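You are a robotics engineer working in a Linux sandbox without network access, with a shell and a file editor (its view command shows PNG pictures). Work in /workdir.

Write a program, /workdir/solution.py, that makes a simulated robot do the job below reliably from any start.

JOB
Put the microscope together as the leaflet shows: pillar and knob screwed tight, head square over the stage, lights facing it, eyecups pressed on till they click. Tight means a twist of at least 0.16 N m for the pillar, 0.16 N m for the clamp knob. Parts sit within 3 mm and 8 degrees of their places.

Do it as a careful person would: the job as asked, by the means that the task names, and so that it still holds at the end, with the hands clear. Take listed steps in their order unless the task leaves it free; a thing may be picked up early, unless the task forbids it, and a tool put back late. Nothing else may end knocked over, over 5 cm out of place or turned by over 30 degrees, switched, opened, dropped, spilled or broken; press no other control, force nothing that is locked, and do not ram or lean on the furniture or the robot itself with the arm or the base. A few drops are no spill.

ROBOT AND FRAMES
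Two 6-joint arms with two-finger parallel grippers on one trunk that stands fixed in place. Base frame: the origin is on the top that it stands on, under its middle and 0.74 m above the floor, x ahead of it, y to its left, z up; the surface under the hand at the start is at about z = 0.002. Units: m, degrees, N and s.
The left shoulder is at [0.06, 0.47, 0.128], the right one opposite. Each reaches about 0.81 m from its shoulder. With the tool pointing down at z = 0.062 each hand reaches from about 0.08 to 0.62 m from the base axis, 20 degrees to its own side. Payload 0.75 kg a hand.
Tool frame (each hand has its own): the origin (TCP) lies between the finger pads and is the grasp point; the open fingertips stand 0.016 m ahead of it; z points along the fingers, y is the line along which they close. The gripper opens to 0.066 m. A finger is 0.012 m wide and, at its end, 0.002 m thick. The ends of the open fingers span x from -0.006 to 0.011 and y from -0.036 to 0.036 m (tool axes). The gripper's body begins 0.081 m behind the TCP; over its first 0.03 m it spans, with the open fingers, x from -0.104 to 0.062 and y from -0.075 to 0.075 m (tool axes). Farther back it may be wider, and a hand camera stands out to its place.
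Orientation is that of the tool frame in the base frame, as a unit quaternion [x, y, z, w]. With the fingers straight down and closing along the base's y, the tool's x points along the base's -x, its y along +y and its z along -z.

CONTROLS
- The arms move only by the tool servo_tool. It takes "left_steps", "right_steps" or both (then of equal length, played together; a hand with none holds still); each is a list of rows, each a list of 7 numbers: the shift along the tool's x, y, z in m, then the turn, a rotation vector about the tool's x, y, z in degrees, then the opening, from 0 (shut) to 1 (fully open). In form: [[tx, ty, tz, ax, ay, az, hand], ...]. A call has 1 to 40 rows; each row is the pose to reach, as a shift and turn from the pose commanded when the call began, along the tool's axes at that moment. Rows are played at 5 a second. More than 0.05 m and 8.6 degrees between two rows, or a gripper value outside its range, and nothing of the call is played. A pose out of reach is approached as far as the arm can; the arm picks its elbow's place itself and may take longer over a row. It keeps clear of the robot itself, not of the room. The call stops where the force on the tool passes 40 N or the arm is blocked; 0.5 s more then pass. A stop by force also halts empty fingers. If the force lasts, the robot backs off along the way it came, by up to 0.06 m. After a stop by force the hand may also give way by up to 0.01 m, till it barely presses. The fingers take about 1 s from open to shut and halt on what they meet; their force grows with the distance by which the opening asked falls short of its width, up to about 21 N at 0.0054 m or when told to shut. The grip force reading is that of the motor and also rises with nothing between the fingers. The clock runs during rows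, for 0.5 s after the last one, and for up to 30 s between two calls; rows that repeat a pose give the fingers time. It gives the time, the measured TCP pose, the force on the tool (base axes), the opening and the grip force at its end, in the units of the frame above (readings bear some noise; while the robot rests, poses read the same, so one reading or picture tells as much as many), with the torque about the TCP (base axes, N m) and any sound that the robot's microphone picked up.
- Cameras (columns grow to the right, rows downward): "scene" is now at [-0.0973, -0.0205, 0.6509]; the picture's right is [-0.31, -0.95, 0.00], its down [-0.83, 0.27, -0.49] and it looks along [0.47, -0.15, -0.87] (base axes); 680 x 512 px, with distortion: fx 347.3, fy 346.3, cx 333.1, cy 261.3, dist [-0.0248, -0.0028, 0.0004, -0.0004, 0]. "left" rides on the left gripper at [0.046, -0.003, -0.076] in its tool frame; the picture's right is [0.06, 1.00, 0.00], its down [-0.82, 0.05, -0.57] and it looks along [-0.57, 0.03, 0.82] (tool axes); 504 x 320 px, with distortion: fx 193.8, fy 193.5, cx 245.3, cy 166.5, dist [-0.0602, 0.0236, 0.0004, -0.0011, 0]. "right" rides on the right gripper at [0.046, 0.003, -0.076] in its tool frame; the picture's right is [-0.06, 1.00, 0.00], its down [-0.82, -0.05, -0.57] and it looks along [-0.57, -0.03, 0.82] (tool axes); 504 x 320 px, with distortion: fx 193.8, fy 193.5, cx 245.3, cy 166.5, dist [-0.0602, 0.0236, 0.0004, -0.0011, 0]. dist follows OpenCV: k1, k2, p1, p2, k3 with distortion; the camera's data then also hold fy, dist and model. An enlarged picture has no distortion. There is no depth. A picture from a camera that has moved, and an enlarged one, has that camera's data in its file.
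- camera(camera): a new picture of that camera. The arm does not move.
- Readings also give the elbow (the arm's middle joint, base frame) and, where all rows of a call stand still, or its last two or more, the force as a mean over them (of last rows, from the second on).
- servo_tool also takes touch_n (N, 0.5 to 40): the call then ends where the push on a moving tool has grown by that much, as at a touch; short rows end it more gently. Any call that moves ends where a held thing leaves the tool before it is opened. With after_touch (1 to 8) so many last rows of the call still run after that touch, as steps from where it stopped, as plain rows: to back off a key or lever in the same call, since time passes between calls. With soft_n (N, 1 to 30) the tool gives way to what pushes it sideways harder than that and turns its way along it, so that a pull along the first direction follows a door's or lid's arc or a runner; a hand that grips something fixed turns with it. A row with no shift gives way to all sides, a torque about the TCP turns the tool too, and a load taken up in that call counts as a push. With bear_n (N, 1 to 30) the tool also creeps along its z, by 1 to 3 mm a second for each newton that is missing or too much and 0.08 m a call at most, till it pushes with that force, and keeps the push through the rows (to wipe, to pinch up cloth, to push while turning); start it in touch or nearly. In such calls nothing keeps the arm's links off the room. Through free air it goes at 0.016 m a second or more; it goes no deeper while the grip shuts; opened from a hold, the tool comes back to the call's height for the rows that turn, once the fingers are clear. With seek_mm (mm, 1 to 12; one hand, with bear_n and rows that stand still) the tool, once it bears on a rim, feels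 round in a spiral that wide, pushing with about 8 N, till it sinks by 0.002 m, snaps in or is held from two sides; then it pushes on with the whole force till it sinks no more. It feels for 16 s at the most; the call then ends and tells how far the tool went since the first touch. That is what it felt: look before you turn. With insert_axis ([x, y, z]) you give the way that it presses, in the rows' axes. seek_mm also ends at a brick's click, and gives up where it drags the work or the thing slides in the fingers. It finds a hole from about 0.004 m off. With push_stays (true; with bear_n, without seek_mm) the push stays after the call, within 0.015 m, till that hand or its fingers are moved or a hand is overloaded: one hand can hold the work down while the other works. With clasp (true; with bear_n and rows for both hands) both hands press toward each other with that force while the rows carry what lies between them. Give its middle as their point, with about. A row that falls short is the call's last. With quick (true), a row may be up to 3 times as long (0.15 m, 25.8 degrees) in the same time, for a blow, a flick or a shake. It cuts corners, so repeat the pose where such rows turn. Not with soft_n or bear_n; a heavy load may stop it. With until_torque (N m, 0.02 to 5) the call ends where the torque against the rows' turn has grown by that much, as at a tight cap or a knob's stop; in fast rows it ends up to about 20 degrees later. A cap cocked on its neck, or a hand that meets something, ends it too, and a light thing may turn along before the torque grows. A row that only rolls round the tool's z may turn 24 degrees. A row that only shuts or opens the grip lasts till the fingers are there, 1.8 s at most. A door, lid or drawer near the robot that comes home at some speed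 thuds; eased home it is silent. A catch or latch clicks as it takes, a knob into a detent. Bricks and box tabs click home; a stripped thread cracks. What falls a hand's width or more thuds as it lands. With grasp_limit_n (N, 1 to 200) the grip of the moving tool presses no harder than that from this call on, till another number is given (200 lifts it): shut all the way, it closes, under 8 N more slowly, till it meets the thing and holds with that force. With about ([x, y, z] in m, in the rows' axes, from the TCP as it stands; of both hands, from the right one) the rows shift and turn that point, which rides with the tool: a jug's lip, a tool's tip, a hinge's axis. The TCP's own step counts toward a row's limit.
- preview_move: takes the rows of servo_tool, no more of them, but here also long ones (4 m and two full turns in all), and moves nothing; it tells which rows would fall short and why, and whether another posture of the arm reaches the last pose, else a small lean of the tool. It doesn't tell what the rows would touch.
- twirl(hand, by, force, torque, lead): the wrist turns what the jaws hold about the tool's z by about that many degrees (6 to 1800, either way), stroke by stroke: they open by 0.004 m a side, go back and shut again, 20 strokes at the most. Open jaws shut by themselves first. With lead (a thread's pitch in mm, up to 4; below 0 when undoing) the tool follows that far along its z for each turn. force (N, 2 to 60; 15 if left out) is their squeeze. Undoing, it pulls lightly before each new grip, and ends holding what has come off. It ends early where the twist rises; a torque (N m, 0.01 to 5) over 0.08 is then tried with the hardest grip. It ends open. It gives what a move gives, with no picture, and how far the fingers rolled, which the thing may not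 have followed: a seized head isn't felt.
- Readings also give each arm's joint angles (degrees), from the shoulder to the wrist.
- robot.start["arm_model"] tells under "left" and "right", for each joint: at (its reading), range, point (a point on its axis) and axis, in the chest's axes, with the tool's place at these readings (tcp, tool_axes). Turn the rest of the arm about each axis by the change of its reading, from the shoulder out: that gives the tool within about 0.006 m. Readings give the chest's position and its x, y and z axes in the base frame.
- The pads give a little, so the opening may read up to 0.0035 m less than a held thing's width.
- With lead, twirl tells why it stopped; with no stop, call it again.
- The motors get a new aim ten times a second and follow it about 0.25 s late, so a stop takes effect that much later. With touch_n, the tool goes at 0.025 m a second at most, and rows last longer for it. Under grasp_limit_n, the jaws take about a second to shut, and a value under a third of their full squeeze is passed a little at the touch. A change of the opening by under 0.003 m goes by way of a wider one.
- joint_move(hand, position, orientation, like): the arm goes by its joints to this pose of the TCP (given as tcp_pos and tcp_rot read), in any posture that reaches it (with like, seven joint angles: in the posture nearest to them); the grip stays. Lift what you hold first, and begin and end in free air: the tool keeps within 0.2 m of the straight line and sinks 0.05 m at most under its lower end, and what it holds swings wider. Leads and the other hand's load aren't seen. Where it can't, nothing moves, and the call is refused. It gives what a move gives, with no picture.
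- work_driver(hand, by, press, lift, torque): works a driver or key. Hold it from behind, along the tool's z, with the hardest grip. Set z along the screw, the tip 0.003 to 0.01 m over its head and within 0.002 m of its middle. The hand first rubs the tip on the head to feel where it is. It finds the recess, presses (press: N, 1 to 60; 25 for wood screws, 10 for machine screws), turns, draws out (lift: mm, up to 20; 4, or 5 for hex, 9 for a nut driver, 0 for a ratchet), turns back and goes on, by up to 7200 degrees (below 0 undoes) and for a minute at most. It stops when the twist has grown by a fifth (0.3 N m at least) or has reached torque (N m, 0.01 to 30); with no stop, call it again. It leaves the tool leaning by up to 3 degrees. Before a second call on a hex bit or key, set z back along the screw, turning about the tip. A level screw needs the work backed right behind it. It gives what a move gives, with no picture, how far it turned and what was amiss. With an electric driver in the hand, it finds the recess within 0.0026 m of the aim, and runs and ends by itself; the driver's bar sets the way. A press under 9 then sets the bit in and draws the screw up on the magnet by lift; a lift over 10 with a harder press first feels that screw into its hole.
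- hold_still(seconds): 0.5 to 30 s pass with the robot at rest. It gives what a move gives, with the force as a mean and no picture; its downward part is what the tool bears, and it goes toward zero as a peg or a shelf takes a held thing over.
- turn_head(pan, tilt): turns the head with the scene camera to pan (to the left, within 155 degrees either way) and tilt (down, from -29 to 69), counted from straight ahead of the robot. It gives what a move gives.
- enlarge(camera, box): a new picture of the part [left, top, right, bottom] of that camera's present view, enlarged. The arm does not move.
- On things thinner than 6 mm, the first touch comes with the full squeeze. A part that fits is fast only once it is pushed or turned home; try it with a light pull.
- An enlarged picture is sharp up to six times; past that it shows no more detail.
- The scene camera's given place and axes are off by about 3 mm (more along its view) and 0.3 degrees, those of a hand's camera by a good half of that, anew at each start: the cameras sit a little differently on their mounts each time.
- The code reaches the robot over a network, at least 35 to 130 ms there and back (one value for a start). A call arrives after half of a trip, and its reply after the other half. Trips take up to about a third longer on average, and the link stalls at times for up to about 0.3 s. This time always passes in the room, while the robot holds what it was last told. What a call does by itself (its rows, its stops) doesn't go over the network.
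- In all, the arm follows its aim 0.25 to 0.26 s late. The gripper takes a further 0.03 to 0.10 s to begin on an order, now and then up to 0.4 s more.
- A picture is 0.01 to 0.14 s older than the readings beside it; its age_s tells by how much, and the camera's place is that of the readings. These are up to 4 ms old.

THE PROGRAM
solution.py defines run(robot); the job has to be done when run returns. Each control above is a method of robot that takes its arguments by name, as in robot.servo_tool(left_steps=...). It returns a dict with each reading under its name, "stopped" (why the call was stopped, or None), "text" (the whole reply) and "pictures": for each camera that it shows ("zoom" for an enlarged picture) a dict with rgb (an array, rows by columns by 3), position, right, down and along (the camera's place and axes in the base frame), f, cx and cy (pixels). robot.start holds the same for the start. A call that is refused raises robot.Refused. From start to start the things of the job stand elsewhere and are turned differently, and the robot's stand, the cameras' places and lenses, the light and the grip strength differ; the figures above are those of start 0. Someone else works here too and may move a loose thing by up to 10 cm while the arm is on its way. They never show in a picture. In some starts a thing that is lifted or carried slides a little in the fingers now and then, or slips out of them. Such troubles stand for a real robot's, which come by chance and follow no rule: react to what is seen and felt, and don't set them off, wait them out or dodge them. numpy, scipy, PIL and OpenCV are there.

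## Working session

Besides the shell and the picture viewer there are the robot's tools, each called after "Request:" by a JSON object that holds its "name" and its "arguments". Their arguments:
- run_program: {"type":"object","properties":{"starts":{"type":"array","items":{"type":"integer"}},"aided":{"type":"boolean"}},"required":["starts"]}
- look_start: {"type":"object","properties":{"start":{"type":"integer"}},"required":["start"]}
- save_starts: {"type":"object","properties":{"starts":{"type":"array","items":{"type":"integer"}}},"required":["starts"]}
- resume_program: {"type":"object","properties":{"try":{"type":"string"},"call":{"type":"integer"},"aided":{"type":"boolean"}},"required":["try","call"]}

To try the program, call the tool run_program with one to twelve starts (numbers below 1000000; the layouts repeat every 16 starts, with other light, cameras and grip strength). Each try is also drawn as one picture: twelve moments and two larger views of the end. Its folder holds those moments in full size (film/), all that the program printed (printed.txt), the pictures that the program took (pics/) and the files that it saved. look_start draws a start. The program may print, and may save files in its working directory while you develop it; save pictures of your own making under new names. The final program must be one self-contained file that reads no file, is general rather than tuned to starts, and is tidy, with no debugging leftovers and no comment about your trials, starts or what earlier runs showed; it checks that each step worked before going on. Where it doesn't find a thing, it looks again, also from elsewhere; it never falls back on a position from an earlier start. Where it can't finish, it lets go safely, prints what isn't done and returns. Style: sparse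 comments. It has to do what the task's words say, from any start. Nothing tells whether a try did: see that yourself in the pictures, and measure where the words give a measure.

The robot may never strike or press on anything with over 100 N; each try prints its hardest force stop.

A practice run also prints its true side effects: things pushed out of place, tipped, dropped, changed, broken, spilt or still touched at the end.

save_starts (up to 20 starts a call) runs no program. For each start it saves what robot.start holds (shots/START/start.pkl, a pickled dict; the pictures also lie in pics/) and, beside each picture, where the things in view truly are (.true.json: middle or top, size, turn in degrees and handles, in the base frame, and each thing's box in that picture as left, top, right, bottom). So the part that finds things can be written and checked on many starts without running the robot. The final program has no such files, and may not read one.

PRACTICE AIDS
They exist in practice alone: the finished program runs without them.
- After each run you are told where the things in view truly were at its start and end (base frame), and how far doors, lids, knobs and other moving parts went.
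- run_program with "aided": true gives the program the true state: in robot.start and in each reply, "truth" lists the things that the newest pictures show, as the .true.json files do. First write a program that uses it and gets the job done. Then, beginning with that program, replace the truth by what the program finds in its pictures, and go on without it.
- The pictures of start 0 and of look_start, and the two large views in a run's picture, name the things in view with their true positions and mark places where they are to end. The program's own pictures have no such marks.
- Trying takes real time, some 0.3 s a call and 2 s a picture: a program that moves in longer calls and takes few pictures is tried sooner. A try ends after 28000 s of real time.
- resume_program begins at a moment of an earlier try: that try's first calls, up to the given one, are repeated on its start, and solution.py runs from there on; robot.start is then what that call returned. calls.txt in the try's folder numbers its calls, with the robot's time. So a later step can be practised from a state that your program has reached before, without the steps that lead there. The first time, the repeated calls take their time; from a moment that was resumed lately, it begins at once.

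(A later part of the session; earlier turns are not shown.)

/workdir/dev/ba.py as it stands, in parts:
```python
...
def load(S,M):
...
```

```bash
cd /workdir; cat src/j_hands.py; sed -n 1,246p src/g_arm.py
```

```text
# ---------------------------------------------------------------- picking and placing

LEAN = {'pillar': 0, 'knob': 0, 'eyecup': 16, 'eyepiece': 23, 'head': 16, 'bracket': 16}
DETOUR, DRAG = 2.0, 0.05


class Misjudged(Exception):
    pass


class Handler(Bench):
    def stops(self, part, room, side=None, room_wanted=1):
        """Poses in which the part may be put down for a while, upright or with that side up, each with a cost."""
        up = EZ if side is None else side
        span = np.linalg.norm(apply(resting(part.kind, up), part.mesh.points)[:, :2], axis=1).max()
        places, bare = self.spots
        free = np.array([room.free(np.array([p + EZ * z for z in (0.01, 0.04, 0.08)]), 16) for p in places])
        costs = room_wanted * ramp(free - span, 0.02 + 0.03 * room_wanted, 0.01) + 1.5 * ramp(bare - span, 0.012, -0.005)
        chosen = []
        for radius in span, span / 2:
            for k in np.argsort(costs) if len(chosen) < 4 else ():
                if bare[k] > 0.6 * radius and free[k] > radius + 0.012 and all(norm(places[k] - places[j]) > 0.035 for j in chosen):
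                    chosen.append(k)
        yaws = [0] if part.kind in ROUND and side is None else range(0, 360, 30)
        stops = [(costs[k], resting(part.kind, up, yaw, places[k], TABLE)) for k in chosen[:40] for yaw in yaws]
        return [(cost, twins(part.kind, T)) for cost, T in stops if room.free(apply(T, part.mesh.skin[::4]), 2) > 0.008]

    def holds(self, part, cramped=False):
        """The holds (an arm and a grasp each) for a part as it lies, and those of them that serve to fit it."""
        holds = [(arm, grasp) for grasp in grasps(part, cramped) for arm in self.arms.values()]
        return holds, [(arm, grasp) for arm, grasp in holds if abs(grasp.lean) <= LEAN.get(part.kind, 180) and grasp.cost < MAKESHIFT]

    def plan(self, part, goals, without=()):
        """The cost of taking the part to one of the goals, the first move of that, and whether it is the only one."""
        room = self.room(part, *without)
        perches = [T @ pose(rot(EZ, a)) for T in goals for a in (90, 180, 270) if part.kind == 'light']
        start, end = Site(room, part, twins(part.kind, part.T)), Site(room, part, [raised(T, 2 * MM) for T in goals])
        holds, last = self.holds(part)
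        direct = best_move(start, end, last)
        plans = [(direct.cost, direct, True)]
        if direct.cost > DETOUR + 0.5 and best_move(start, Anywhere(), holds).arm:
            side = lying_sides(part, part.T[2, :3])[0] if perches else None
            ways = [(self.stops(part, room, side), last)] if not perches or part.T[2, 2] < 0.9 else []
            if perches:
                ways.append(([(1.0, [raised(T, 2 * MM)]) for T in perches], self.holds(Body(part.mesh, goals[0], kind=part.kind))[1]))
            for stops, onward in ways:
                limit = min(30, *(plan[0] - DETOUR for plan in plans))
                cost, move = best_detour(room, part, start, end, stops, holds, onward, limit)
                plans.append((cost + DETOUR, move, False))
        return min(plans, key=lambda plan: plan[0])

    def aside(self, part, cramped=False, hold=None):
        """A move that puts the part down in the open: upright, or so that it can be stood up from there, or else as it is."""
        room, (holds, last) = self.room(part), self.holds(part, cramped)
        start, up = Site(room, part, twins(part.kind, part.T)), part.T[2, :3]
        if hold:
            start, up, holds = Anywhere(), -hold[1].tool[:3, 2], [hold]
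        elif not best_move(start, Anywhere(), holds).arm:
            return Move()
        sides = lying_sides(part, up) if part.kind == 'light' else [None] + lying_sides(part, up) * int(up[2] < 0.9)
        for side in sides + [up] * int(part.kind != 'light' or up[2] < 0.9):
            stops = [(cost, poses) for cost, poses in self.stops(part, room, side, 3) if hold or norm((poses[0] - part.T)[:2, 3]) > 0.07]
            onward = last if side is None else self.holds(Body(part.mesh, resting(part.kind, side), kind=part.kind), True)[0]
            onward = [(arm, grasp) for arm, grasp in onward if arm.side == 'right' and abs(grasp.lean) % 90 <= 60]
            move = best_detour(room, part, start, Anywhere(), stops, holds, holds if side is up else onward)[1]
            if move.arm:
                return move
        return Move()

    def resting_on(self, part):
        """The loose parts that would be lifted along with this one."""
        way = cKDTree(np.vstack([apply(raised(part.T, h), part.mesh.skin) for h in (0.005, 0.01, 0.02, 0.035)]))
        touched = lambda p: way.query(apply(p.T, p.mesh.skin), distance_upper_bound=0.01)[0].min() < 1.8 * MM
        return [p for p in self.loose() if p is not part and touched(p)]

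    def graspable(self, part, cramped, without):
        site = Site(self.room(part, *without), part, twins(part.kind, part.T))
        return best_move(site, Anywhere(), self.holds(part, cramped)[0]).arm

    def in_the_way(self, part, spot, works):
        """The loose parts round a body without which a plan for the part works."""
        near = sorted((p for p in self.loose() if p is not part and distance(p, spot) < 0.14), key=lambda p: distance(p, spot))
        if near and works(near):
            for group in [[p] for p in near[:4]] + [near[:k] for k in range(2, len(near) + 1)]:
                if works(group):
                    yield from group

    def approach(self, part, move):
        """Goes to the part, looks at it closely, and puts the open fingers round it."""
        arm, grasp = move.arm, move.grasp
        self.take_turn(arm)
        part.T, arm.opening, arm.grasp = move.start, grasp.opening, grasp
        self.intent, earlier = grasp.tool_at(part), self.portrait(part)
        self.carry(arm, backed(self.intent, grasp.standoff))
        self.watch()
        for distance in (grasp.standoff, 0.018):
            arm.settle(backed(grasp.tool_at(part), distance), 2.5)
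            self.look(arm, stack_doubts(part) if part.parent else {part: lying_doubt(part) * 2}, corners(part), earlier, 0.5)
            if max(apart(part.kind, part.T, move.start) / 0.012, angle(part.T[2, :3], move.start[2, :3]) / 20) > 1:
                raise Misjudged
        T = grasp.tool_at(part)
        arm.settle(backed(T, 0.018), min(2.5, (grasp.opening - grasp.width) / MM / 4))
        arm.glide(backed(T, 0.006), 0.006)
        arm.settle(backed(T, 0.005), 1.2)
        arm.glide(T, 0.003, touching=True)

    def pick(self, part, move):
        arm, grasp = move.arm, move.grasp
        self.approach(part, move)
        arm.grip(0)
        if not 0.87 * grasp.width - 0.002 < arm.width < grasp.width + 0.003:
            raise Lost(part, 'was missed')
        part.attach(arm.hand)
        closing = part.local[1, :3] * (1, 1, 0) if part.kind in ROUND + ('light',) else grasp.closing
        point, R = apply(part.local, grasp.point * MM), swing(part.local[:3, :3] @ closing, EY)
        part.local, arm.held = pose(R, point * (1, 0, 1) - R @ point) @ part.local, part

    def lift(self, arm, height):
        """Goes straight up that far, or as far as the arm can."""
        with suppress(Short):
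            for share in (1, 0.75, 0.5, 0.25):
                if arm.line(arm.T, raised(arm.T, share * height), -3):
                    return arm.glide(raised(arm.T, share * height), 0.008, touching=True)

    def hover(self, arm, host, seat, height):
        """Holds the part over its seat on the host, as both cameras see them."""
        part = arm.held
        target = lambda h: raised(host.T @ seat, h) @ inv(part.local)
        self.intent = target(0)
        self.carry(arm, target(height + 0.012))
        if not host.mesh:
            self.watch()
        for slip, h in ((1, height + 0.012), (0.15, height), (0.1, height)):
            arm.settle(target(h), 2)
            focus = np.vstack([corners(part), apply(host.T @ seat, part.mesh.points[::5])])
            self.look(arm, {part: held_doubt(arm, slip)} | stack_doubts(host), focus)
            q, d = arm.joints(target(4 * MM), 0), gap(arm.T, target(h))
            fingers, rest = (0, 0) if q is None else self.room(part).around(arm, q, (arm.grasp.opening, arm.width), TABLE - 1.5 * MM)
            if fingers < 0.9 * MM or rest < 3 * MM:
                raise Trouble(f'the {part.kind} sits badly in the fingers')
            if (h == height or not host.mesh) and norm(d[:2]) < 3 * MM and np.degrees(norm(d[3:])) < 2.5:
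                break

    def lower(self, arm, host, seat, entry, rest=0.0, newtons=5):
        """Lets the part down past the rim at the entry height; gives the height at which it came to rest."""
        part = arm.held
        target = lambda h: raised(host.T @ seat, h) @ inv(part.local)
        height = lambda: part.T[2, 3] - (host.T @ seat)[2, 3]
        arm.glide(target(entry + 0.005), 0.006)
        arm.settle(target(entry + 0.004), 0.9 if host.mesh else 2, part.local[:3, 3])
        goal = entry + 0.004
        while goal > rest and (goal > entry or height() < goal + 2.5 * MM):
            goal = max(goal - 0.008, rest - 0.001)
            arm.glide(target(goal), 0.003, touching=True)
        arm.touch_down(newtons)
        return height()

    def let_go(self, arm, parent=None):
        part, arm.held = arm.held, None
        part.attach(parent)
        arm.relax()
        arm.grip(arm.grasp.opening)
        self.back_off(arm)

    def back_off(self, arm):
        room = self.room()
        for share in (1, 0.75, 0.5, 0.25):
            T = backed(arm.T, share * arm.grasp.standoff)
            line = arm.line(arm.T, T, -3)
            if line and room.around(arm, line[-1], (0,))[1] >= min(room.around(arm, arm.q, (0,))[1], 2 * MM):
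                return arm.glide(T, 0.012)

    def set_down(self, arm, T):
        part, table = arm.held, Body()
        try:
            self.hover(arm, table, T, 0.01)
            if self.lower(arm, table, T, 0.002, newtons=2) > 0.008:
                raise Trouble(f'something is under the {part.kind}')
        except Lost as lost:
            if lost.part is not part:
                raise
            arm.touch_down(2)
        self.let_go(arm)
        part.T = shift((part.middle - apply(T, part.mesh.middle)) * (1, 1, 0)) @ T
        self.inspected = [p for p in self.inspected if p is not part]
        self.look(arm, {part: lying_doubt(part)}, corners(part), least=0.6)
        self.inspected.append(part)

    def drag(self, part):
        """Slides a part that cannot be pinched into the open, under the shut fingertips."""
        room, top, offers = self.room(part), part.middle + EZ * (apply(part.T, part.mesh.points)[:, 2].max() - part.middle[2]), []
        for arm, way, lean, yaw in itertools.product(self.arms.values(), map(level, range(0, 360, 20)), (0, 15, 30, 45), range(0, 360, 30)):
            spot = top + (0.024 if part.kind == 'plate' else 0.006) * way
            T = backed(pose(tool_axes(rot(np.cross(EZ, way), lean) @ -EZ, level(yaw)), spot), TIP * MM)
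            stances = np.array([raised(T, 0.002), raised(T, 0.04), raised(shift(DRAG * way) @ T, 0.002)])
            q, outside = arm.reach(stances, 6), off_body(arm.side, stances).min()
            if outside > 0 and np.ptp(q, axis=0).max() < 45:
                ahead = room.free(apply(shift(DRAG * way) @ part.T, part.mesh.skin))
                offers.append((min(outside, ahead, *(min(room.around(arm, at, (0,))) for at in q)) - lean * 1e-5, arm, T, way))
        clear, arm, T, way = max(offers, key=lambda offer: offer[0], default=(0, None, None, None))
        if clear < 2 * MM:
            raise Lost(part, 'cannot be taken')
        self.take_turn(arm)
        arm.opening, earlier = WIDEST, self.portrait(part)
        self.carry(arm, raised(T, 0.04))
        self.look(arm, {part: lying_doubt(part)}, corners(part), earlier, 0.3)
        T = shift((part.middle - top) * (1, 1, 0)) @ T
        arm.grip(0)
        arm.glide(raised(T, 0.006), 0.008)
        arm.settle(raised(T, 0.005), 1.2)
        arm.press(3)
        arm.press(3, 10, DRAG * way)
        arm.relax()
        self.lift(arm, 0.06)
        part.T = shift(DRAG * way) @ part.T
        self.review()

    def put_aside(self, arm):
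        """Puts down what the hand holds, as it holds it now."""
        for drop in (0, 0.008, 0.02):
            grasp = copy(arm.grasp)
            grasp.tool = backed(inv(arm.held.local), drop)
            move = self.aside(arm.held, hold=(arm, grasp))
            if move.arm:
                return self.set_down(arm, raised(move.end, drop))
        raise Trouble(f'there is no place for the {arm.held.kind}')


# ---------------------------------------------------------------- the arms

WIDEST = 0.066
PLAY = vec(0.32, 0.46, 0.53, 0.21, 0.11, 0.33)  # degrees by which friction keeps each joint behind its aim
STIFFNESS = 2000  # N for each m by which the aim lies too deep
SAG = vec(0, -0.65, -0.55, 0.1, 0, 0)


class Trouble(Exception):
    pass


class Short(Trouble):
    pass


def fell_short(reply):
    return 'out of reach' in reply['text']


def zoom_box(view, points, border):
    at = view.project(points)
    low, high = np.maximum(at.min(0) - border, 0), np.minimum(at.max(0) + border, view.size)
    return [int(v) for v in np.r_[low, high]] if np.all(high - low > 12) else None


class Eye(Body):
    """One of the robot's cameras, on the head or on an arm."""

    def __init__(self, robot, name, picture, hand=None):
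        super().__init__(parent=hand)
        self.robot, self.name = robot, name
        self.T, self.white = camera_pose(picture), white_of(picture)
        self.lens = view_of(picture, self, self.white)

    def view(self, balance=False):
        picture = self.robot.camera(camera=self.name)['pictures'][self.name]
        if balance:
            self.white = white_of(picture)
        return view_of(picture, self, self.white)

    def zoom(self, points, border=8):
        """A list with an enlarged view of the points, or with none if they are out of sight."""
        box = zoom_box(self.lens, points, border)
        return [view_of(self.robot.enlarge(camera=self.name, box=box)['pictures']['zoom'], self, self.white)] if box else []

    def tiles(self, box, across, down):
        us, vs = np.linspace(box[0], box[2], across + 1), np.linspace(box[1], box[3], down + 1)
        pairs = [np.array([[us[i], vs[j]], [us[i + 1], vs[j + 1]]]) for i in range(across) for j in range(down)]
        return [view for pair in pairs for view in self.zoom(self.lens.eye + self.lens.rays(pair), 3)]


class Arm:
    """An arm, with a running estimate of how its true joints and hand differ from their readings."""

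    def __init__(self, robot, side):
        self.robot, self.side = robot, side
        self.hand = Body(PALM)
        self.fingers = [Body(mesh, parent=self.hand) for mesh in FINGERS]
        self.error = np.zeros(12)
        self.spread = np.diag(np.r_[1.2, 1.2, 1.5, 2.2, 2.5, 2.5, [3 * MM] * 3, [0.006] * 3] ** 2)
        self.q, self.held, self.grasp, self.opening, self.pinch = None, None, None, WIDEST, WIDEST
        self.calibrated, self.clicked, self.drags = False, False, []
        self.read(robot.start)
        self.aim, self.play = self.q, PLAY
        self.eye = Eye(robot, side, robot.start['pictures'][side], self.hand)

    @property
    def T(self):
        return self.hand.T

    def true(self, q):
        return moved(chain(self.side, q + self.error[:6])[0], self.error[6:])

    def reach(self, poses, margin=1.0):
        """The readings at which the hand truly has these poses; NaN where it can't."""
        q = joints_for(self.side, rot(-self.error[9:]) @ poses[..., :3, :3], poses[..., :3, 3] - self.error[6:9]) - self.error[:6]
        good = np.all((q > LIMITS[:, 0] + margin) & (q < LIMITS[:, 1] - margin), -1) & (q[..., 4] > 8)
        return np.where(good[..., None], q, np.nan)

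    def joints(self, T, margin=1.0):
        q = self.reach(T, margin)
        return None if np.isnan(q).any() else q

    def near(self, T):
        q = self.joints(T, -5)
        if q is None:
            raise Trouble(f'the {self.side} arm does not reach')
        return q

    def note(self, T, q):
        """Takes up a reading of the tool's pose, with joint angles that are near it."""
        weight = np.repeat([1 / (0.1 * MM), 1 / 0.001], 3)
        J = weight[:, None] * jacobian(self.side, q)
        q = q + np.linalg.solve(J.T @ J + np.eye(6) / 0.3 ** 2, J.T @ (weight * gap(chain(self.side, q)[0], T)))
        if self.q is not None:
            travel = np.abs(q - self.q)
            self.spread += np.diag(np.r_[0.03 ** 2 * (travel + travel.mean()), np.repeat([0.1 * MM, 0.0002], 3) ** 2 * (travel.sum() + 10)])
        self.q, self.hand.T = q, self.true(q)

    def read(self, reply):
        value = lambda name: reply[f'{self.side}_{name}']
        self.note(pose(Rotation.from_quat(value('tcp_rot')).as_matrix(), value('tcp_pos')),
                  np.delete(value('joint angles'), 2) * MIRROR[self.side])
        self.width, self.force, self.torque = value('grip_width'), vec(*value('force')), vec(*value('torque'))
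        for finger, sign in zip(self.fingers, (1, -1)):
            finger.local = shift(0, sign * self.width / 2, 0)
        return reply

    def slopes(self):
        return np.hstack([jacobian(self.side, self.q + self.error[:6]), np.eye(6)])

    def doubt(self):
        A = self.slopes()
        return np.linalg.inv(A @ self.spread @ A.T)

    def learn(self, covariance):
        """Takes up the hand's pose as the pictures have just shown it."""
        A, seen = self.slopes(), self.T
        before = A @ self.spread @ A.T
        gain = self.spread @ A.T @ np.linalg.inv(before)
        self.error += gain @ gap(self.true(self.q), seen)
        self.error[6:] += gap(self.true(self.q), seen)
        self.spread += gain @ (covariance + np.linalg.inv(doubt(0.4, 0.12)) - before) @ gain.T

    def links(self):
        """Bodies that enclose the upper arm and the forearm."""
        places = chain(self.side, self.q)[1]
        return [Body(LINK, pose(swing(EZ, b - a), a)) for a, b in zip(places[1:3], places[2:4])]

    def servo(self, rows, aim=None, **options):
        reply = self.read(self.robot.servo_tool(**{self.side + '_steps': [[float(v) for v in row] for row in rows]}, **options))
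        self.clicked |= any(f'heard: {sound}' in reply['text'] for sound in ('snap', 'click'))
        if 'commanded pose is now the measured' in reply['text']:
            self.aim = self.q - SAG
        elif fell_short(reply):
            self.aim = self.q
        elif aim is not None:
            self.aim = aim
        return reply

    def stay(self, rows=1, **options):
        return self.servo([[0] * 6 + [self.opening / WIDEST]] * rows, **options)

    def grip(self, opening, newtons=200):
        self.opening = min(opening, WIDEST)
        self.stay(2, grasp_limit_n=newtons)
        self.pinch = self.width

    def slipped(self):
        return self.held is not None and self.opening == 0 and abs(self.width - self.pinch) > 3 * MM

    def press(self, newtons, rows=5, slide=np.zeros(3), **options):
        """Pushes straight down, at one place or along a level slide."""
        now, lower, onward = (chain(self.side, q)[0] for q in (self.q, *(self.near(shift(d) @ self.T) for d in (-0.01 * EZ, slide))))
        axis, step = (apply(inv(now), T[:3, 3]) for T in (lower, onward))
        steps = [np.r_[step * k / rows, 0, 0, 0, self.opening / WIDEST] for k in range(1, rows + 1)]
        reply = self.servo(np.round(steps, 6), bear_n=newtons, insert_axis=[float(v) for v in unit(axis)], **options)
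        sunk = self.near(raised(self.T, -newtons / STIFFNESS))
        if not reply['stopped']:
            self.aim = sunk + np.clip(8 * (sunk - self.q), -self.play, self.play)

    def touch_down(self, newtons):
        before = np.inf
        while self.T[2, 3] < before - 1.5 * MM:
            before = self.T[2, 3]
            self.press(newtons)

    def relax(self):
        """Takes the aim back to where the arm stands, so that it presses on nothing."""
        step = inv(chain(self.side, self.aim + SAG)[0]) @ chain(self.side, self.q + SAG)[0]
        self.servo([np.r_[s * step[:3, 3], s * np.degrees(rotvec(step)), self.opening / WIDEST] for s in (0.5, 1)], self.q)

    def roll(self, to, stride=23, **options):
        """Turns the last joint to that angle; tells whether something stopped it."""
        steps = np.linspace(0, to - self.aim[5], int(abs(to - self.aim[5]) / stride) + 2)[1:]
        stopped = self.servo([[0, 0, 0, 0, 0, a, self.opening / WIDEST] for a in steps], **options)['stopped']
        self.aim = np.r_[self.aim[:5], self.q[5]]
        return bool(stopped)

    def twist(self, degrees):
        """Turns a little further, and gives the twist on the held part, without the wrist's own drag."""
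        self.servo([[0, 0, 0, 0, 0, degrees, self.opening / WIDEST]], self.aim + np.r_[0, 0, 0, 0, 0, degrees])
        return self.torque[2] - np.clip(np.median(self.drags or [0.1]), 0.04, 0.2)

    def follow(self, path, touching=False):
        """Plays joint angles, a row each, aiming ahead of the joints' friction."""
        for first in range(0, len(path), 20):
            part = np.vstack([(self.q + path[first]) / 2] * (first > 0) + list(path[first:first + 20]))
            start, before, rows, play = self.q, self.q, [], self.play
            lead = old_lead = np.clip(self.aim - self.q, -play, play)
            origin = inv(chain(self.side, self.aim + SAG)[0])
            for q in part:
                lead = np.clip(lead + 8 * (q - before), -play, play)
                step, before = origin @ chain(self.side, q + lead + SAG)[0], q
                rows.append(np.r_[step[:3, 3], np.degrees(rotvec(step)), self.opening / WIDEST])
            reply = self.servo(rows, before + lead)
            if reply['stopped']:
                raise Trouble(f'the {self.side} arm was stopped: {reply["stopped"]}')
            if self.slipped():
                raise Trouble(f'the {self.held.kind} has slipped')
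            if fell_short(reply):
                if norm(gap(self.T, self.true(before))[:3]) > 0.008:
                    raise Short(f'the {self.side} arm falls short')
            elif not touching:
                if np.abs(before - start).max() < 2:
                    beyond = np.clip((self.q - before) * np.sign(lead), -0.2, 0.2) * (np.abs(lead - old_lead) > 1.5 * play)
                    self.play = np.clip(play - 0.2 * beyond, 0.4 * PLAY, 1.4 * PLAY)
                driven = (np.abs(self.q - start) > 0.25) & (np.abs(lead) == play)
                self.aim = self.q + np.where(driven, np.sign(lead) * self.play, np.clip(self.aim - self.q, -self.play, self.play))

    def paced(self, stations, stride):
        """Rows through the joint angles of the stations, with a gentle start and end."""
        fine = np.concatenate([np.linspace(a, b, int(np.abs(b - a).max() / 4) + 2) for a, b in zip(stations, stations[1:])])
        poses = [chain(self.side, q)[0] for q in fine]
        steps = np.array([gap(a, b) for a, b in zip(poses, poses[1:])])
        cost = np.maximum(np.linalg.norm(steps[:, :3], axis=1) / stride, np.degrees(np.linalg.norm(steps[:, 3:], axis=1)) / 6.5)
        way = np.r_[0, np.cumsum(cost + 1e-9)]
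        speeds = np.r_[0.5, np.ones(int(way[-1])), 0.5] if way[-1] > 0.2 else np.ones(1)
        marks = np.cumsum(speeds) / speeds.sum() * way[-1]
        return np.column_stack([np.interp(marks, way, column) for column in fine.T])

    def line(self, A, B, margin=1.0):
        """Joint angles along the straight line between two poses, or None."""
        d = gap(A, B)
        stations = [self.joints(moved(A, d * s), margin) for s in np.linspace(0, 1, int(norm(d[:3]) / 0.015) + 2)]
        if any(q is None for q in stations) or np.abs(np.diff(stations, axis=0)).max() > 45:
            return None
        return stations

    def glide(self, T, stride=0.015, touching=False):
        stations = self.line(self.T, T, -5)
        if stations is None:
            raise Trouble(f'the {self.side} arm has no straight way')
        self.follow(self.paced([self.q] + stations[1:], stride), touching)

    def settle(self, T, mm=0.8, point=np.zeros(3)):
        """Brings a point that rides on the hand to its place."""
        for tries in range(6):
            miss = apply(T, point) - apply(self.T, point)
            slack = mm * (1 + 0.1 * tries)
            if norm(miss * (1, 1, 0.6)) < slack * MM and np.degrees(norm(gap(self.T, T)[3:])) < max(slack, 0.8):
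                break
            self.glide(T)
```

View /workdir/runs/044_start173/film.png

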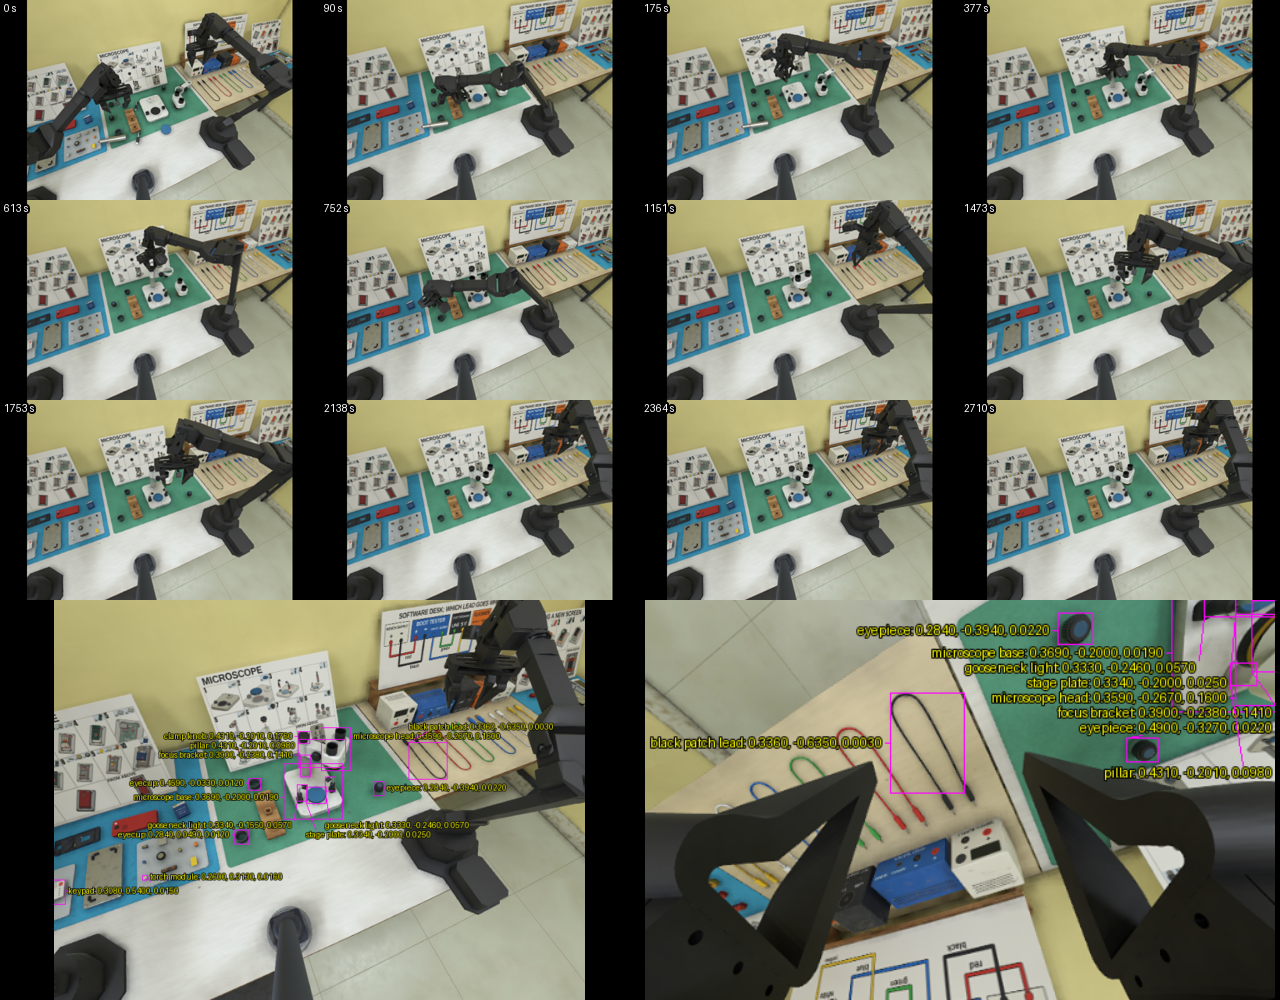

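View /workdir/runs/044_start163/film.png

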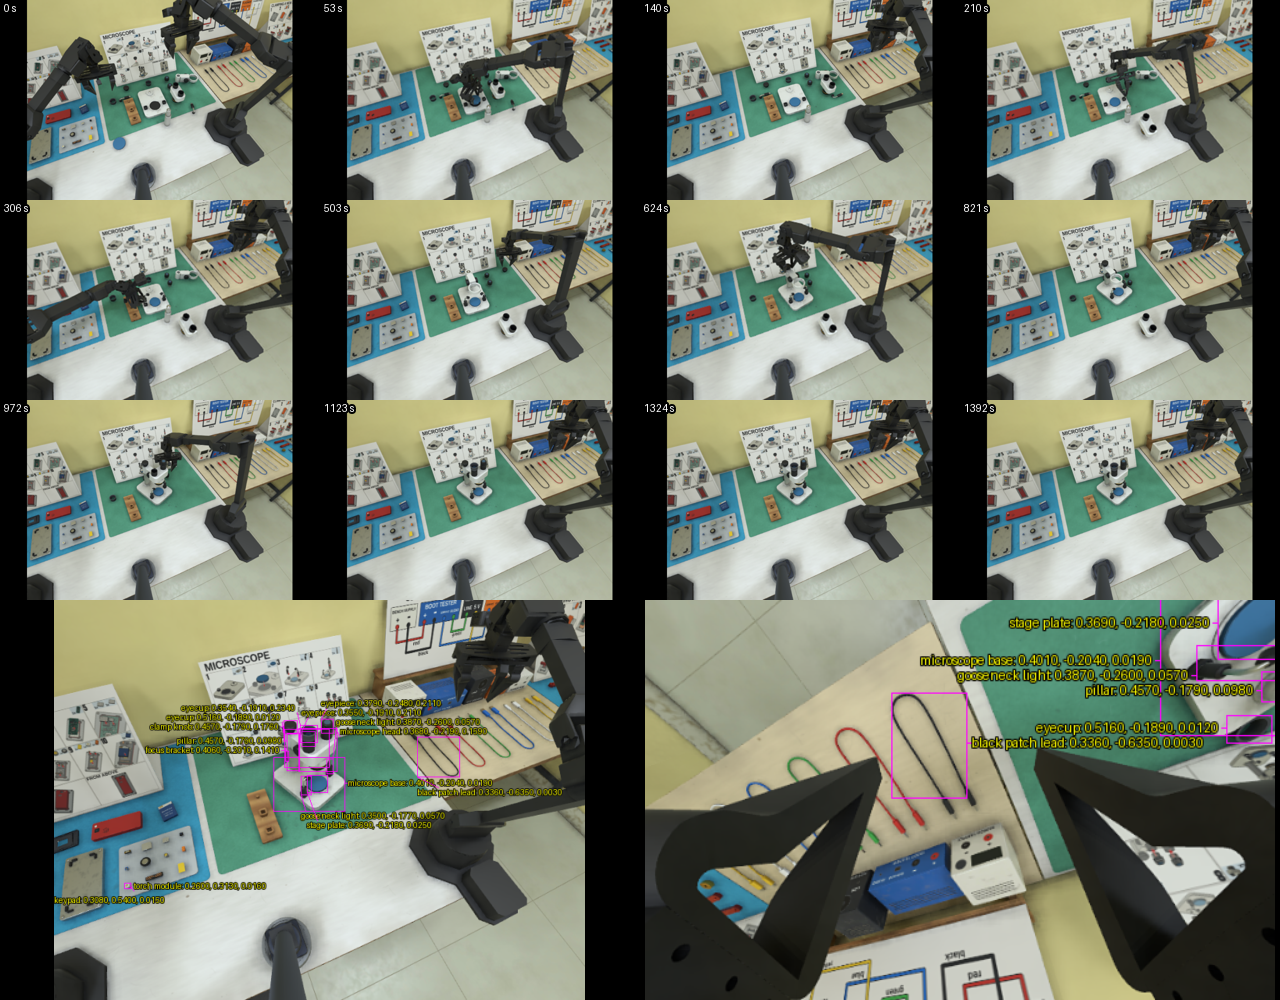

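View /workdir/runs/044_start164/film.png

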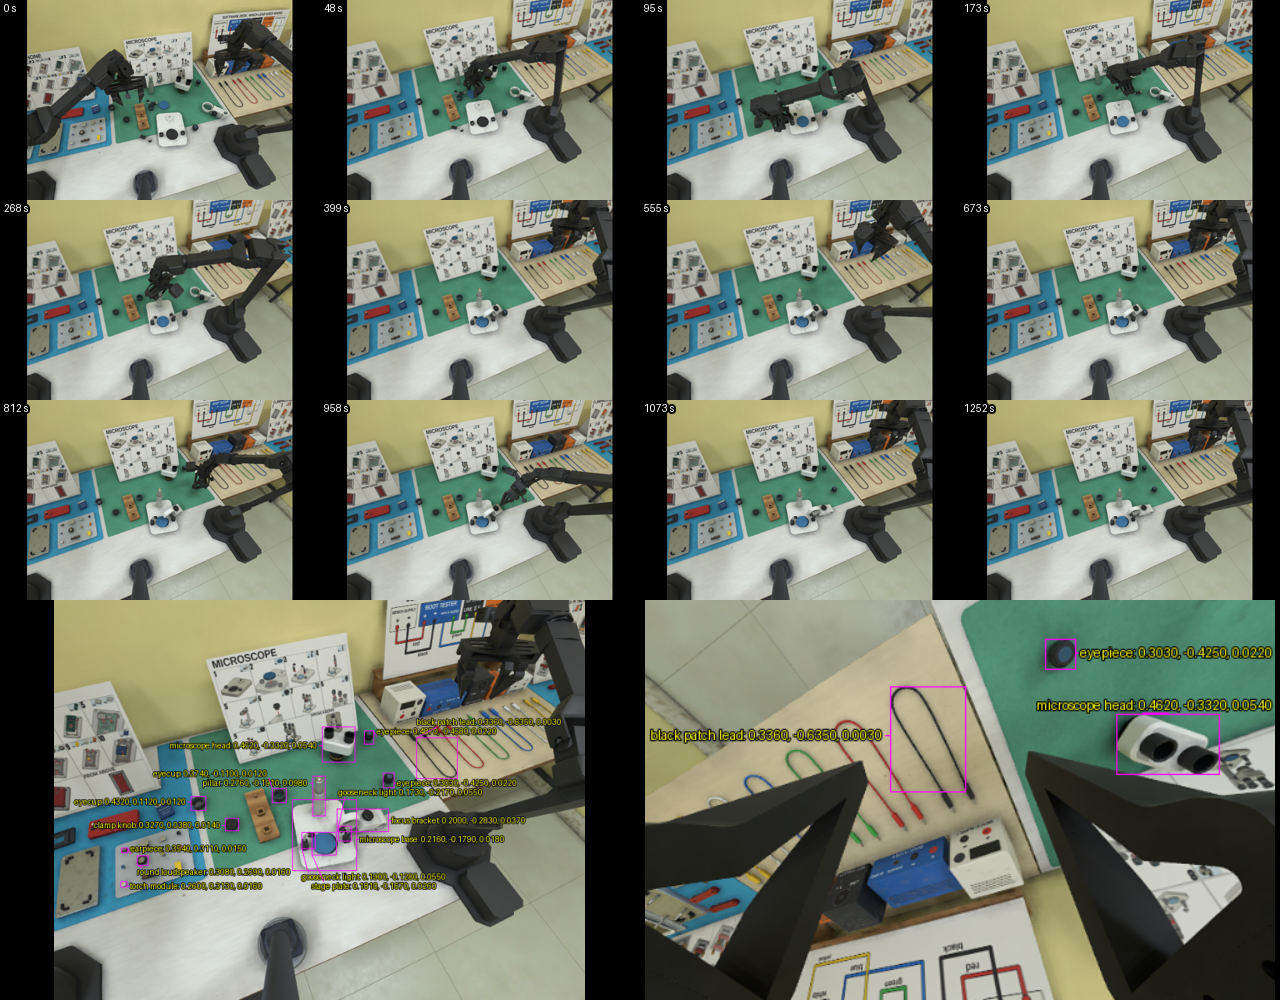

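```bash
cd /workdir; sed -n 1,3p runs/044_start163/calls.txt | cut -c1-250; awk '{print}' runs/044_start163/calls.txt | cut -c1-200 | grep -n -E "left the tool|thud|stopped" | head -20; echo; grep -E "left the tool|thud|stopped" runs/044_start173/calls.txt | cut -c1-220 | head -30; ls runs/044_start173/pics | wc -l; ls runs/044_start173/pics | sed -n 1,6p; cat dev/off.py; cat src/f_scan.py | sed -n 95,207p
```

```text
1 4.1 s servo_tool
2 8.2 s servo_tool
3 9.3 s turn_head

1178
000_left.json
000_left.png
000_right.json
000_right.png
000_scene.json
000_scene.png
import os; os.environ['OMP_NUM_THREADS']=os.environ['OPENBLAS_NUM_THREADS']='1'
exec(open('/workdir/dev/lib.py').read())
class Fake:
    def __init__(s,n): s.start=pickle.load(open(f'/workdir/shots/{n}/start.pkl','rb'))
def offline(n):
    b=Job(Fake(n)); L=pickle.load(open(f'/workdir/dev/layout{n}.pkl','rb'))
    
    for k,T in L['parts']:
        p=next(p for p in b.missing if p.kind==k); p.T=T; b.missing.remove(p); b.parts.append(p)
    b.walls=L['walls']; b.spots=L['spots']; b.scene=Body(None,L['cam'])
    for arm in b.arms.values():
        T=pointing_down(arm.side,PARK[arm.side]); arm.note(T,arm.joints(T))
    def inspect(p):
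        t=cKDTree(np.vstack([apply(o.T,o.mesh.skin) for o in b.parts if o.kind=='rack']))
        while lowest(p)<0 or (t.query(apply(p.T,p.mesh.skin))[0]<0.0012).sum()>6: p.T=shift(unit(b.scene.T[:3,3]-p.middle)*0.0005)@p.T
        b.inspected.append(p)
    b.inspect=inspect
    return b
ALL_MESHES = dict(MESHES, palm=PALM, f0=FINGERS[0], f1=FINGERS[1], link=LINK)
def load(path):
    class U(pickle.Unpickler):
        def persistent_load(self, p): return None if p[0] == 'robot' else ALL_MESHES[p[1]] if p[0] == 'mesh' else globals()[p[1]]
    return U(open(glob.glob('/workdir/runs/'+path)[0], 'rb')).load()
def S(x,y,z,yaw=0): return pose(rot(EZ,yaw),vec(x,y,z)*MM)
def pic(run,name):
    d=f'/workdir/runs/{run}/pics/{name}'; j=json.load(open(d+'.json')); j['rgb']=cv2.imread(d+'.png')[...,::-1].copy()
    if 'f' not in j: j['f']=j['fx']
    return j
def names(run): return sorted(os.path.basename(f)[:-4] for f in glob.glob(f'/workdir/runs/{run}/pics/*.png'))
def chart_at(run,b,first):
    ns=names(run); k=[i for i,n in enumerate(ns) if int(n.split('_')[0])==first][0]
    return [view_of(pic(run,n),b.scene,b.scene.white) for n in ns[k:k+10]]
            poses.append(T)
            if len(poses) == (24 if kind == 'light' else 8):
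                break
    return poses


def apart(kind, A, B):
    """How far the farthest point of a part moves from one pose to the other."""
    points = MESHES[kind].points[::7]
    if kind in ROUND:
        points = points * EZ
    return float(np.linalg.norm(apply(A, points) - apply(B, points), axis=1).max())


def colour_share(view, body, others):
    """How much of the body's visible surface has its proper colour, and how much of it is in view."""
    points = apply(body.T, body.mesh.skin[::max(1, len(body.mesh.skin) // 300)])
    at = view.project(points)
    rays = view.rays(at)
    _, colour, _, who = cast(view.scene(body, others), view.eye, rays)
    mine = (who == 0) & view.shows(at)
    if not mine.any():
        return 0.0, 0.0
    return float(likeness(view.sample(at[None, mine])[0])[np.arange(mine.sum()), colour[mine]].mean()), float(mine.mean())


def quality(view, body, others):
    """From 0 to 1: how well the view bears out that the body is where it is thought to be."""
    o = Outline(view, body, others, spacing=4)
    if len(o.at) < 12:
        return 0.0
    width = max(1.2, 0.4 * view.scale(body.middle) * MM)
    o.search(3 * width)
    found = ramp(o.match(width)[1] / np.where(o.faint, 0.4, 1), 0.1, 0.7)
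    weight = np.where(o.faint, 0.3, 1)
    colours, visible = colour_share(view, body, others)
    return float(found @ weight / (weight.sum() + 2) * ramp(colours, 0.3, 0.85) * ramp(visible, -0.5, 0.6))


def lying_doubt(body):
    """What is known of a part's pose from its lying on the table, or on something low."""
    if abs(body.T[2, 2]) < 0.97:
        along = unit(body.T[:3, 2] * (1, 1, 0) + 1e-6)
        return doubt((6, 6, 2), (25, 6, 20), np.column_stack([along, np.cross(EZ, along), EZ]))
    return doubt((6, 6, 0.7), (1.5, 1.5, 0.3) if body.kind in ROUND else (0.3, 0.3, 20))


def detect(top, wanted, known, offers, refuted):
    """Bodies for the wanted kinds, the plainest ones first; an offer is a kind, a pose, and how much it is favoured."""
    wanted, rivals, bodies = list(wanted), [], []
    for kind, T, favour in offers:
        body = Body(MESHES[kind], T, kind=kind)
        fit([top], [body], {body: lying_doubt(body)}, known, (4, 2.5, 1.5), most=150)
        errors = [apart(kind, b.T, body.T) < 0.012 for b in refuted if b.kind == kind]
        body.favour, body.blame = favour, max(0.2 * min(sum(errors), 2), 0.06 * min(len(errors), 3))
        rivals.append(body)
    while rivals:
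        others = known + bodies
        scores = {b: quality(top, b, others) - b.blame for b in rivals}
        best = max(rivals, key=lambda b: scores[b] * (1 + 2 * b.mesh.radius + b.favour))
        if scores[best] < 0.45:
            break
        if not any(overlap(top, best, b) for b in others if b.kind == best.kind or best.favour <= 0):
            bodies.append(best)
            wanted.remove(best.kind)
        rivals = [b for b in rivals if b.kind in wanted and b is not best and scores[b] > 0.3]
    return bodies


def grounded(kind, T, base):
    """Whether a part in this pose rests beside the base or on it, and not in it, in an arm's foot or in the air."""
    if any(norm((apply(T, MESHES[kind].middle) - shoulder)[:2]) < 0.106 for shoulder in SHOULDER.values()):
        return False
    x, y, z = np.abs(apply(inv(base.T) @ T, MESHES[kind].skin)).T
    over = (x < 0.058) & (y < 0.081)
    return z[over].min(initial=1) > 0.011 and (z.min() < 0.011 or over.mean() > 0.2)


def overlap(view, a, b):
    """Whether two bodies claim the same room or, if they are alike, the same piece of the view."""
    a, b = sorted((a, b), key=lambda body: body.mesh.radius)
    if norm(a.middle - b.middle) > a.mesh.radius + b.mesh.radius or {a.kind, b.kind} in [{'light', kind} for kind in FLAT]:
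        return False
    mine, its = (apply(body.T, body.mesh.skin) for body in (a, b))
    if a.kind == b.kind and np.mean(cKDTree(view.project(its)).query(view.project(mine))[0] < 2) > 0.6:
        return True
    return np.mean(cKDTree(its).query(mine)[0] < 0.004) > (0.3 if a.kind == b.kind else {'light': 0.5, 'plate': 0.6}.get(a.kind, 0.3))


def find_lie(part, known, views, others):
    """Tries the poses that look much like the part's own: a light's head turned aside, a squat part tipped over."""
    if part.kind == 'light':
        poses = [part.T @ pose(rot(EZ, turn)) for turn in (45, -45, 90, -90, 135, -135, 180)]
    else:
        poses = [resting(part.kind, up, yaw, part.middle, lowest(part))
                 for up in [EZ] + FALLEN[part.kind] for yaw in range(0, 360, 360 if abs(up[2]) == 1 else 45)]
    best = (-1.0, None)
    for k, T in enumerate([part.T] + poses):
        part.T = T
        fit(views, [part], {part: known if part.kind == 'light' else lying_doubt(part)}, others, (8, 5, 3, 1.5), most=100)
        scores = sorted(quality(view, part, others) for view in views)[-2:]
        best = max(best, (np.mean(scores) + 0.04 * (k == 0) + 20 * min(lowest(part) + 0.002, 0), part.local), key=lambda b: b[0])
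        if best[0] > 0.9 and part.kind == 'light':
            break
    part.local = best[1]


def distance(a, b):
    return cKDTree(apply(a.T, a.mesh.skin)).query(apply(b.T, b.mesh.skin[::3]))[0].min()


def lowest(body):
    return apply(body.T, body.mesh.points)[:, 2].min()
```

```bash
cd /workdir; cat > /tmp/sheet.py <<'E'
import sys,glob,os,cv2,numpy as np
run,t0,t1,kinds,out,n=sys.argv[1],float(sys.argv[2]),float(sys.argv[3]),sys.argv[4].split(','),sys.argv[5],int(sys.argv[6])
crop=[int(v) for v in sys.argv[7].split(',')] if len(sys.argv)>7 else None
calls=[l.split() for l in open(f'runs/{run}/calls.txt')]
import json
fs=sorted(glob.glob(f'runs/{run}/pics/*.png'),key=lambda f:int(os.path.basename(f).split('_')[0]))
print(json.load(open(fs[50][:-4]+'.json')).keys(), fs[-1], calls[-1])
tm={int(c[0]):float(c[1]) for c in calls}
sel=[]
for f in fs:
    k,kind=os.path.basename(f)[:-4].split('_',1)
    if kind in kinds and t0<=tm.get(int(k),-1)<=t1: sel.append((f,k,tm[int(k)]))
print(len(sel))
sel=[sel[int(i)] for i in np.linspace(0,len(sel)-1,min(n,len(sel)))]
ims=[]
for f,k,t in sel:
    im=cv2.imread(f)
    if crop: im=im[crop[1]:crop[3],crop[0]:crop[2]]
    im=cv2.resize(im,(320,260),interpolation=cv2.INTER_CUBIC); cv2.putText(im,f'{k} {t:.0f}s',(3,16),0,0.55,(0,0,255),2); ims.append(im)
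while len(ims)%5: ims.append(0*ims[0])
cv2.imwrite(out,np.vstack([np.hstack(ims[i:i+5]) for i in range(0,len(ims),5)]))
E
python3 /tmp/sheet.py 044_start163 420 640 scene /tmp/a.png 20 200,60,520,320; python3 /tmp/sheet.py 044_start173 740 1900 scene /tmp/b.png 25 200,40,540,320
```

```text
dict_keys(['position', 'right', 'down', 'along', 'f', 'cx', 'cy', 'age_s']) runs/044_start163/pics/1142_zoom.png ['1105', '1391.9', 's', 'servo_tool']
4
dict_keys(['position', 'right', 'down', 'along', 'f', 'cx', 'cy', 'age_s']) runs/044_start173/pics/1201_zoom.png ['1146', '2709.8', 's', 'servo_tool']
9
```

View /tmp/a.png

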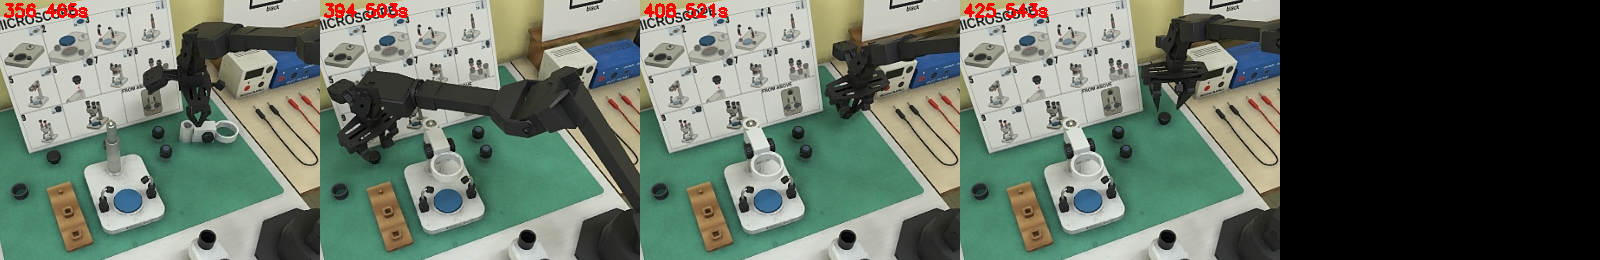

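View /tmp/b.png

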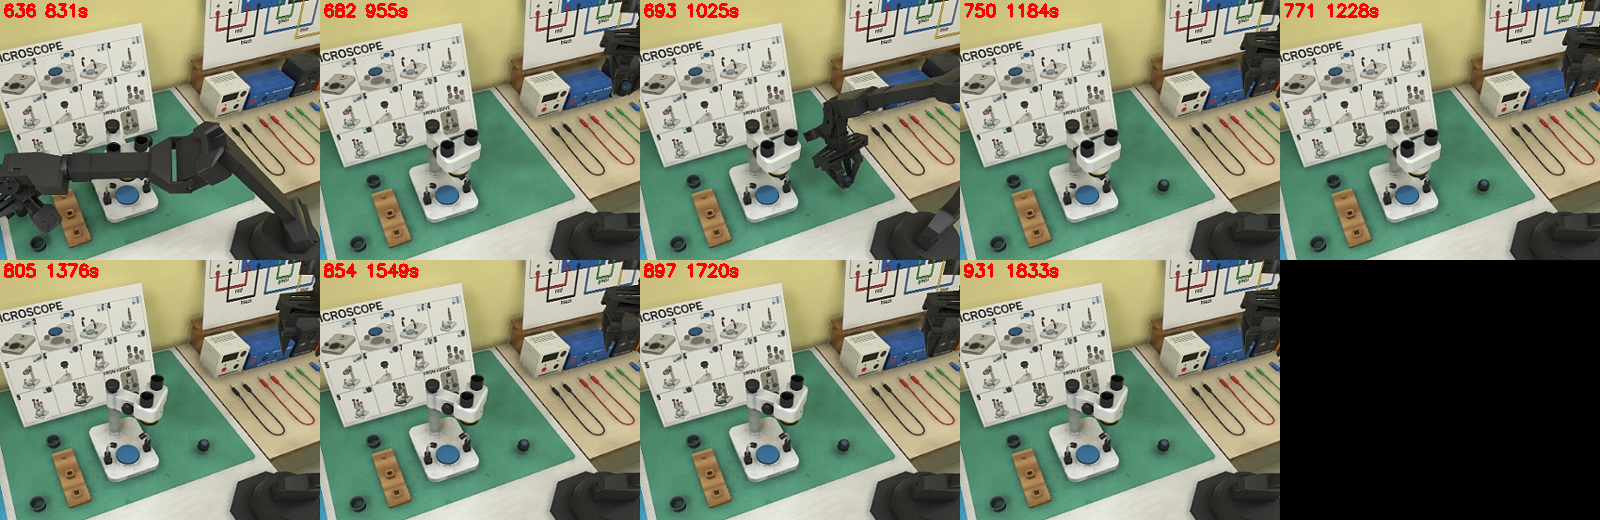

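```bash
cd /workdir; python3 /tmp/sheet.py 044_start163 545 800 zoom,right /tmp/a.png 20; python3 /tmp/sheet.py 044_start173 690 1380 right /tmp/b.png 20; awk '$2>555 && $2<800 {printf "%s:%s%s ", $1,$2,substr($4,1,1)}' runs/044_start163/calls.txt
```

```text
dict_keys(['position', 'right', 'down', 'along', 'f', 'cx', 'cy', 'age_s']) runs/044_start163/pics/1142_zoom.png ['1105', '1391.9', 's', 'servo_tool']
8
dict_keys(['position', 'right', 'down', 'along', 'f', 'cx', 'cy', 'age_s']) runs/044_start173/pics/1201_zoom.png ['1146', '2709.8', 's', 'servo_tool']
25
431:555.9s 432:557.1s 433:560.5s 434:561.3s 435:562.0s 436:563.0s 437:564.8s 438:570.6s 439:571.8s 440:575.1s 441:576.1s 442:576.9s 443:578.5s 444:582.0s 445:583.1s 446:586.5s 447:587.3s 448:588.9s 449:592.3s 450:593.5s 451:596.8s 452:597.8s 453:598.6s 454:599.4s 455:600.2s 456:601.0s 457:603.0s 458:607.5s 459:608.7s 460:612.1s 461:613.1s 462:614.1s 463:615.1s 464:616.1s 465:617.0s 466:618.0s 467:623.8s 468:626.5s 469:627.9s 470:630.5s 471:631.8s 472:633.2s 473:634.7s 474:635.9s 475:636.9s 476:637.8s 477:639.4s 478:640.2s 479:641.0s 480:641.8s 481:642.5s 482:643.5s 483:644.3s 484:645.1s 485:645.9s 486:646.7s 487:647.7s 488:648.5s 489:649.2s 490:650.0s 491:650.8s 492:651.6s 493:652.4s 494:653.1s 495:654.0s 496:654.9s 497:655.7s 498:656.5s 499:657.3s 500:658.0s 501:658.8s 502:659.6s 503:660.4s 504:662.0s 505:663.6s 506:664.5s 507:665.5s 508:666.5s 509:667.5s 510:668.5s 511:672.3s 512:680.2s 513:681.8s 514:685.2s 515:686.2s 516:689.8s 517:697.5s 518:699.1s 519:702.5s 520:703.5s 521:704.3s 522:705.1s 523:708.4s 524:716.2s 525:717.8s 526:721.3s 527:722.3s 528:723.1s 529:726.5s 530:734.2s 531:735.8s 532:739.2s 533:740.2s 534:743.8s 535:751.5s 536:753.1s 537:756.5s 538:757.3s 539:760.7s 540:768.5s 541:769.4s 542:771.0s 543:772.6s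 544:772.7c 545:772.8e 546:772.8e 547:776.3c 548:776.4e 549:776.5e 550:781.1h 551:782.2s 552:783.2s 553:784.2h 554:785.2s 555:786.2s 556:790.1s 557:790.2c 558:790.2e 559:790.4e 560:790.4e 561:790.5e 562:790.6e 563:790.7e 564:790.8e 565:790.9e 566:791.0e 
```

View /tmp/a.png

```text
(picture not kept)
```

View /tmp/b.png

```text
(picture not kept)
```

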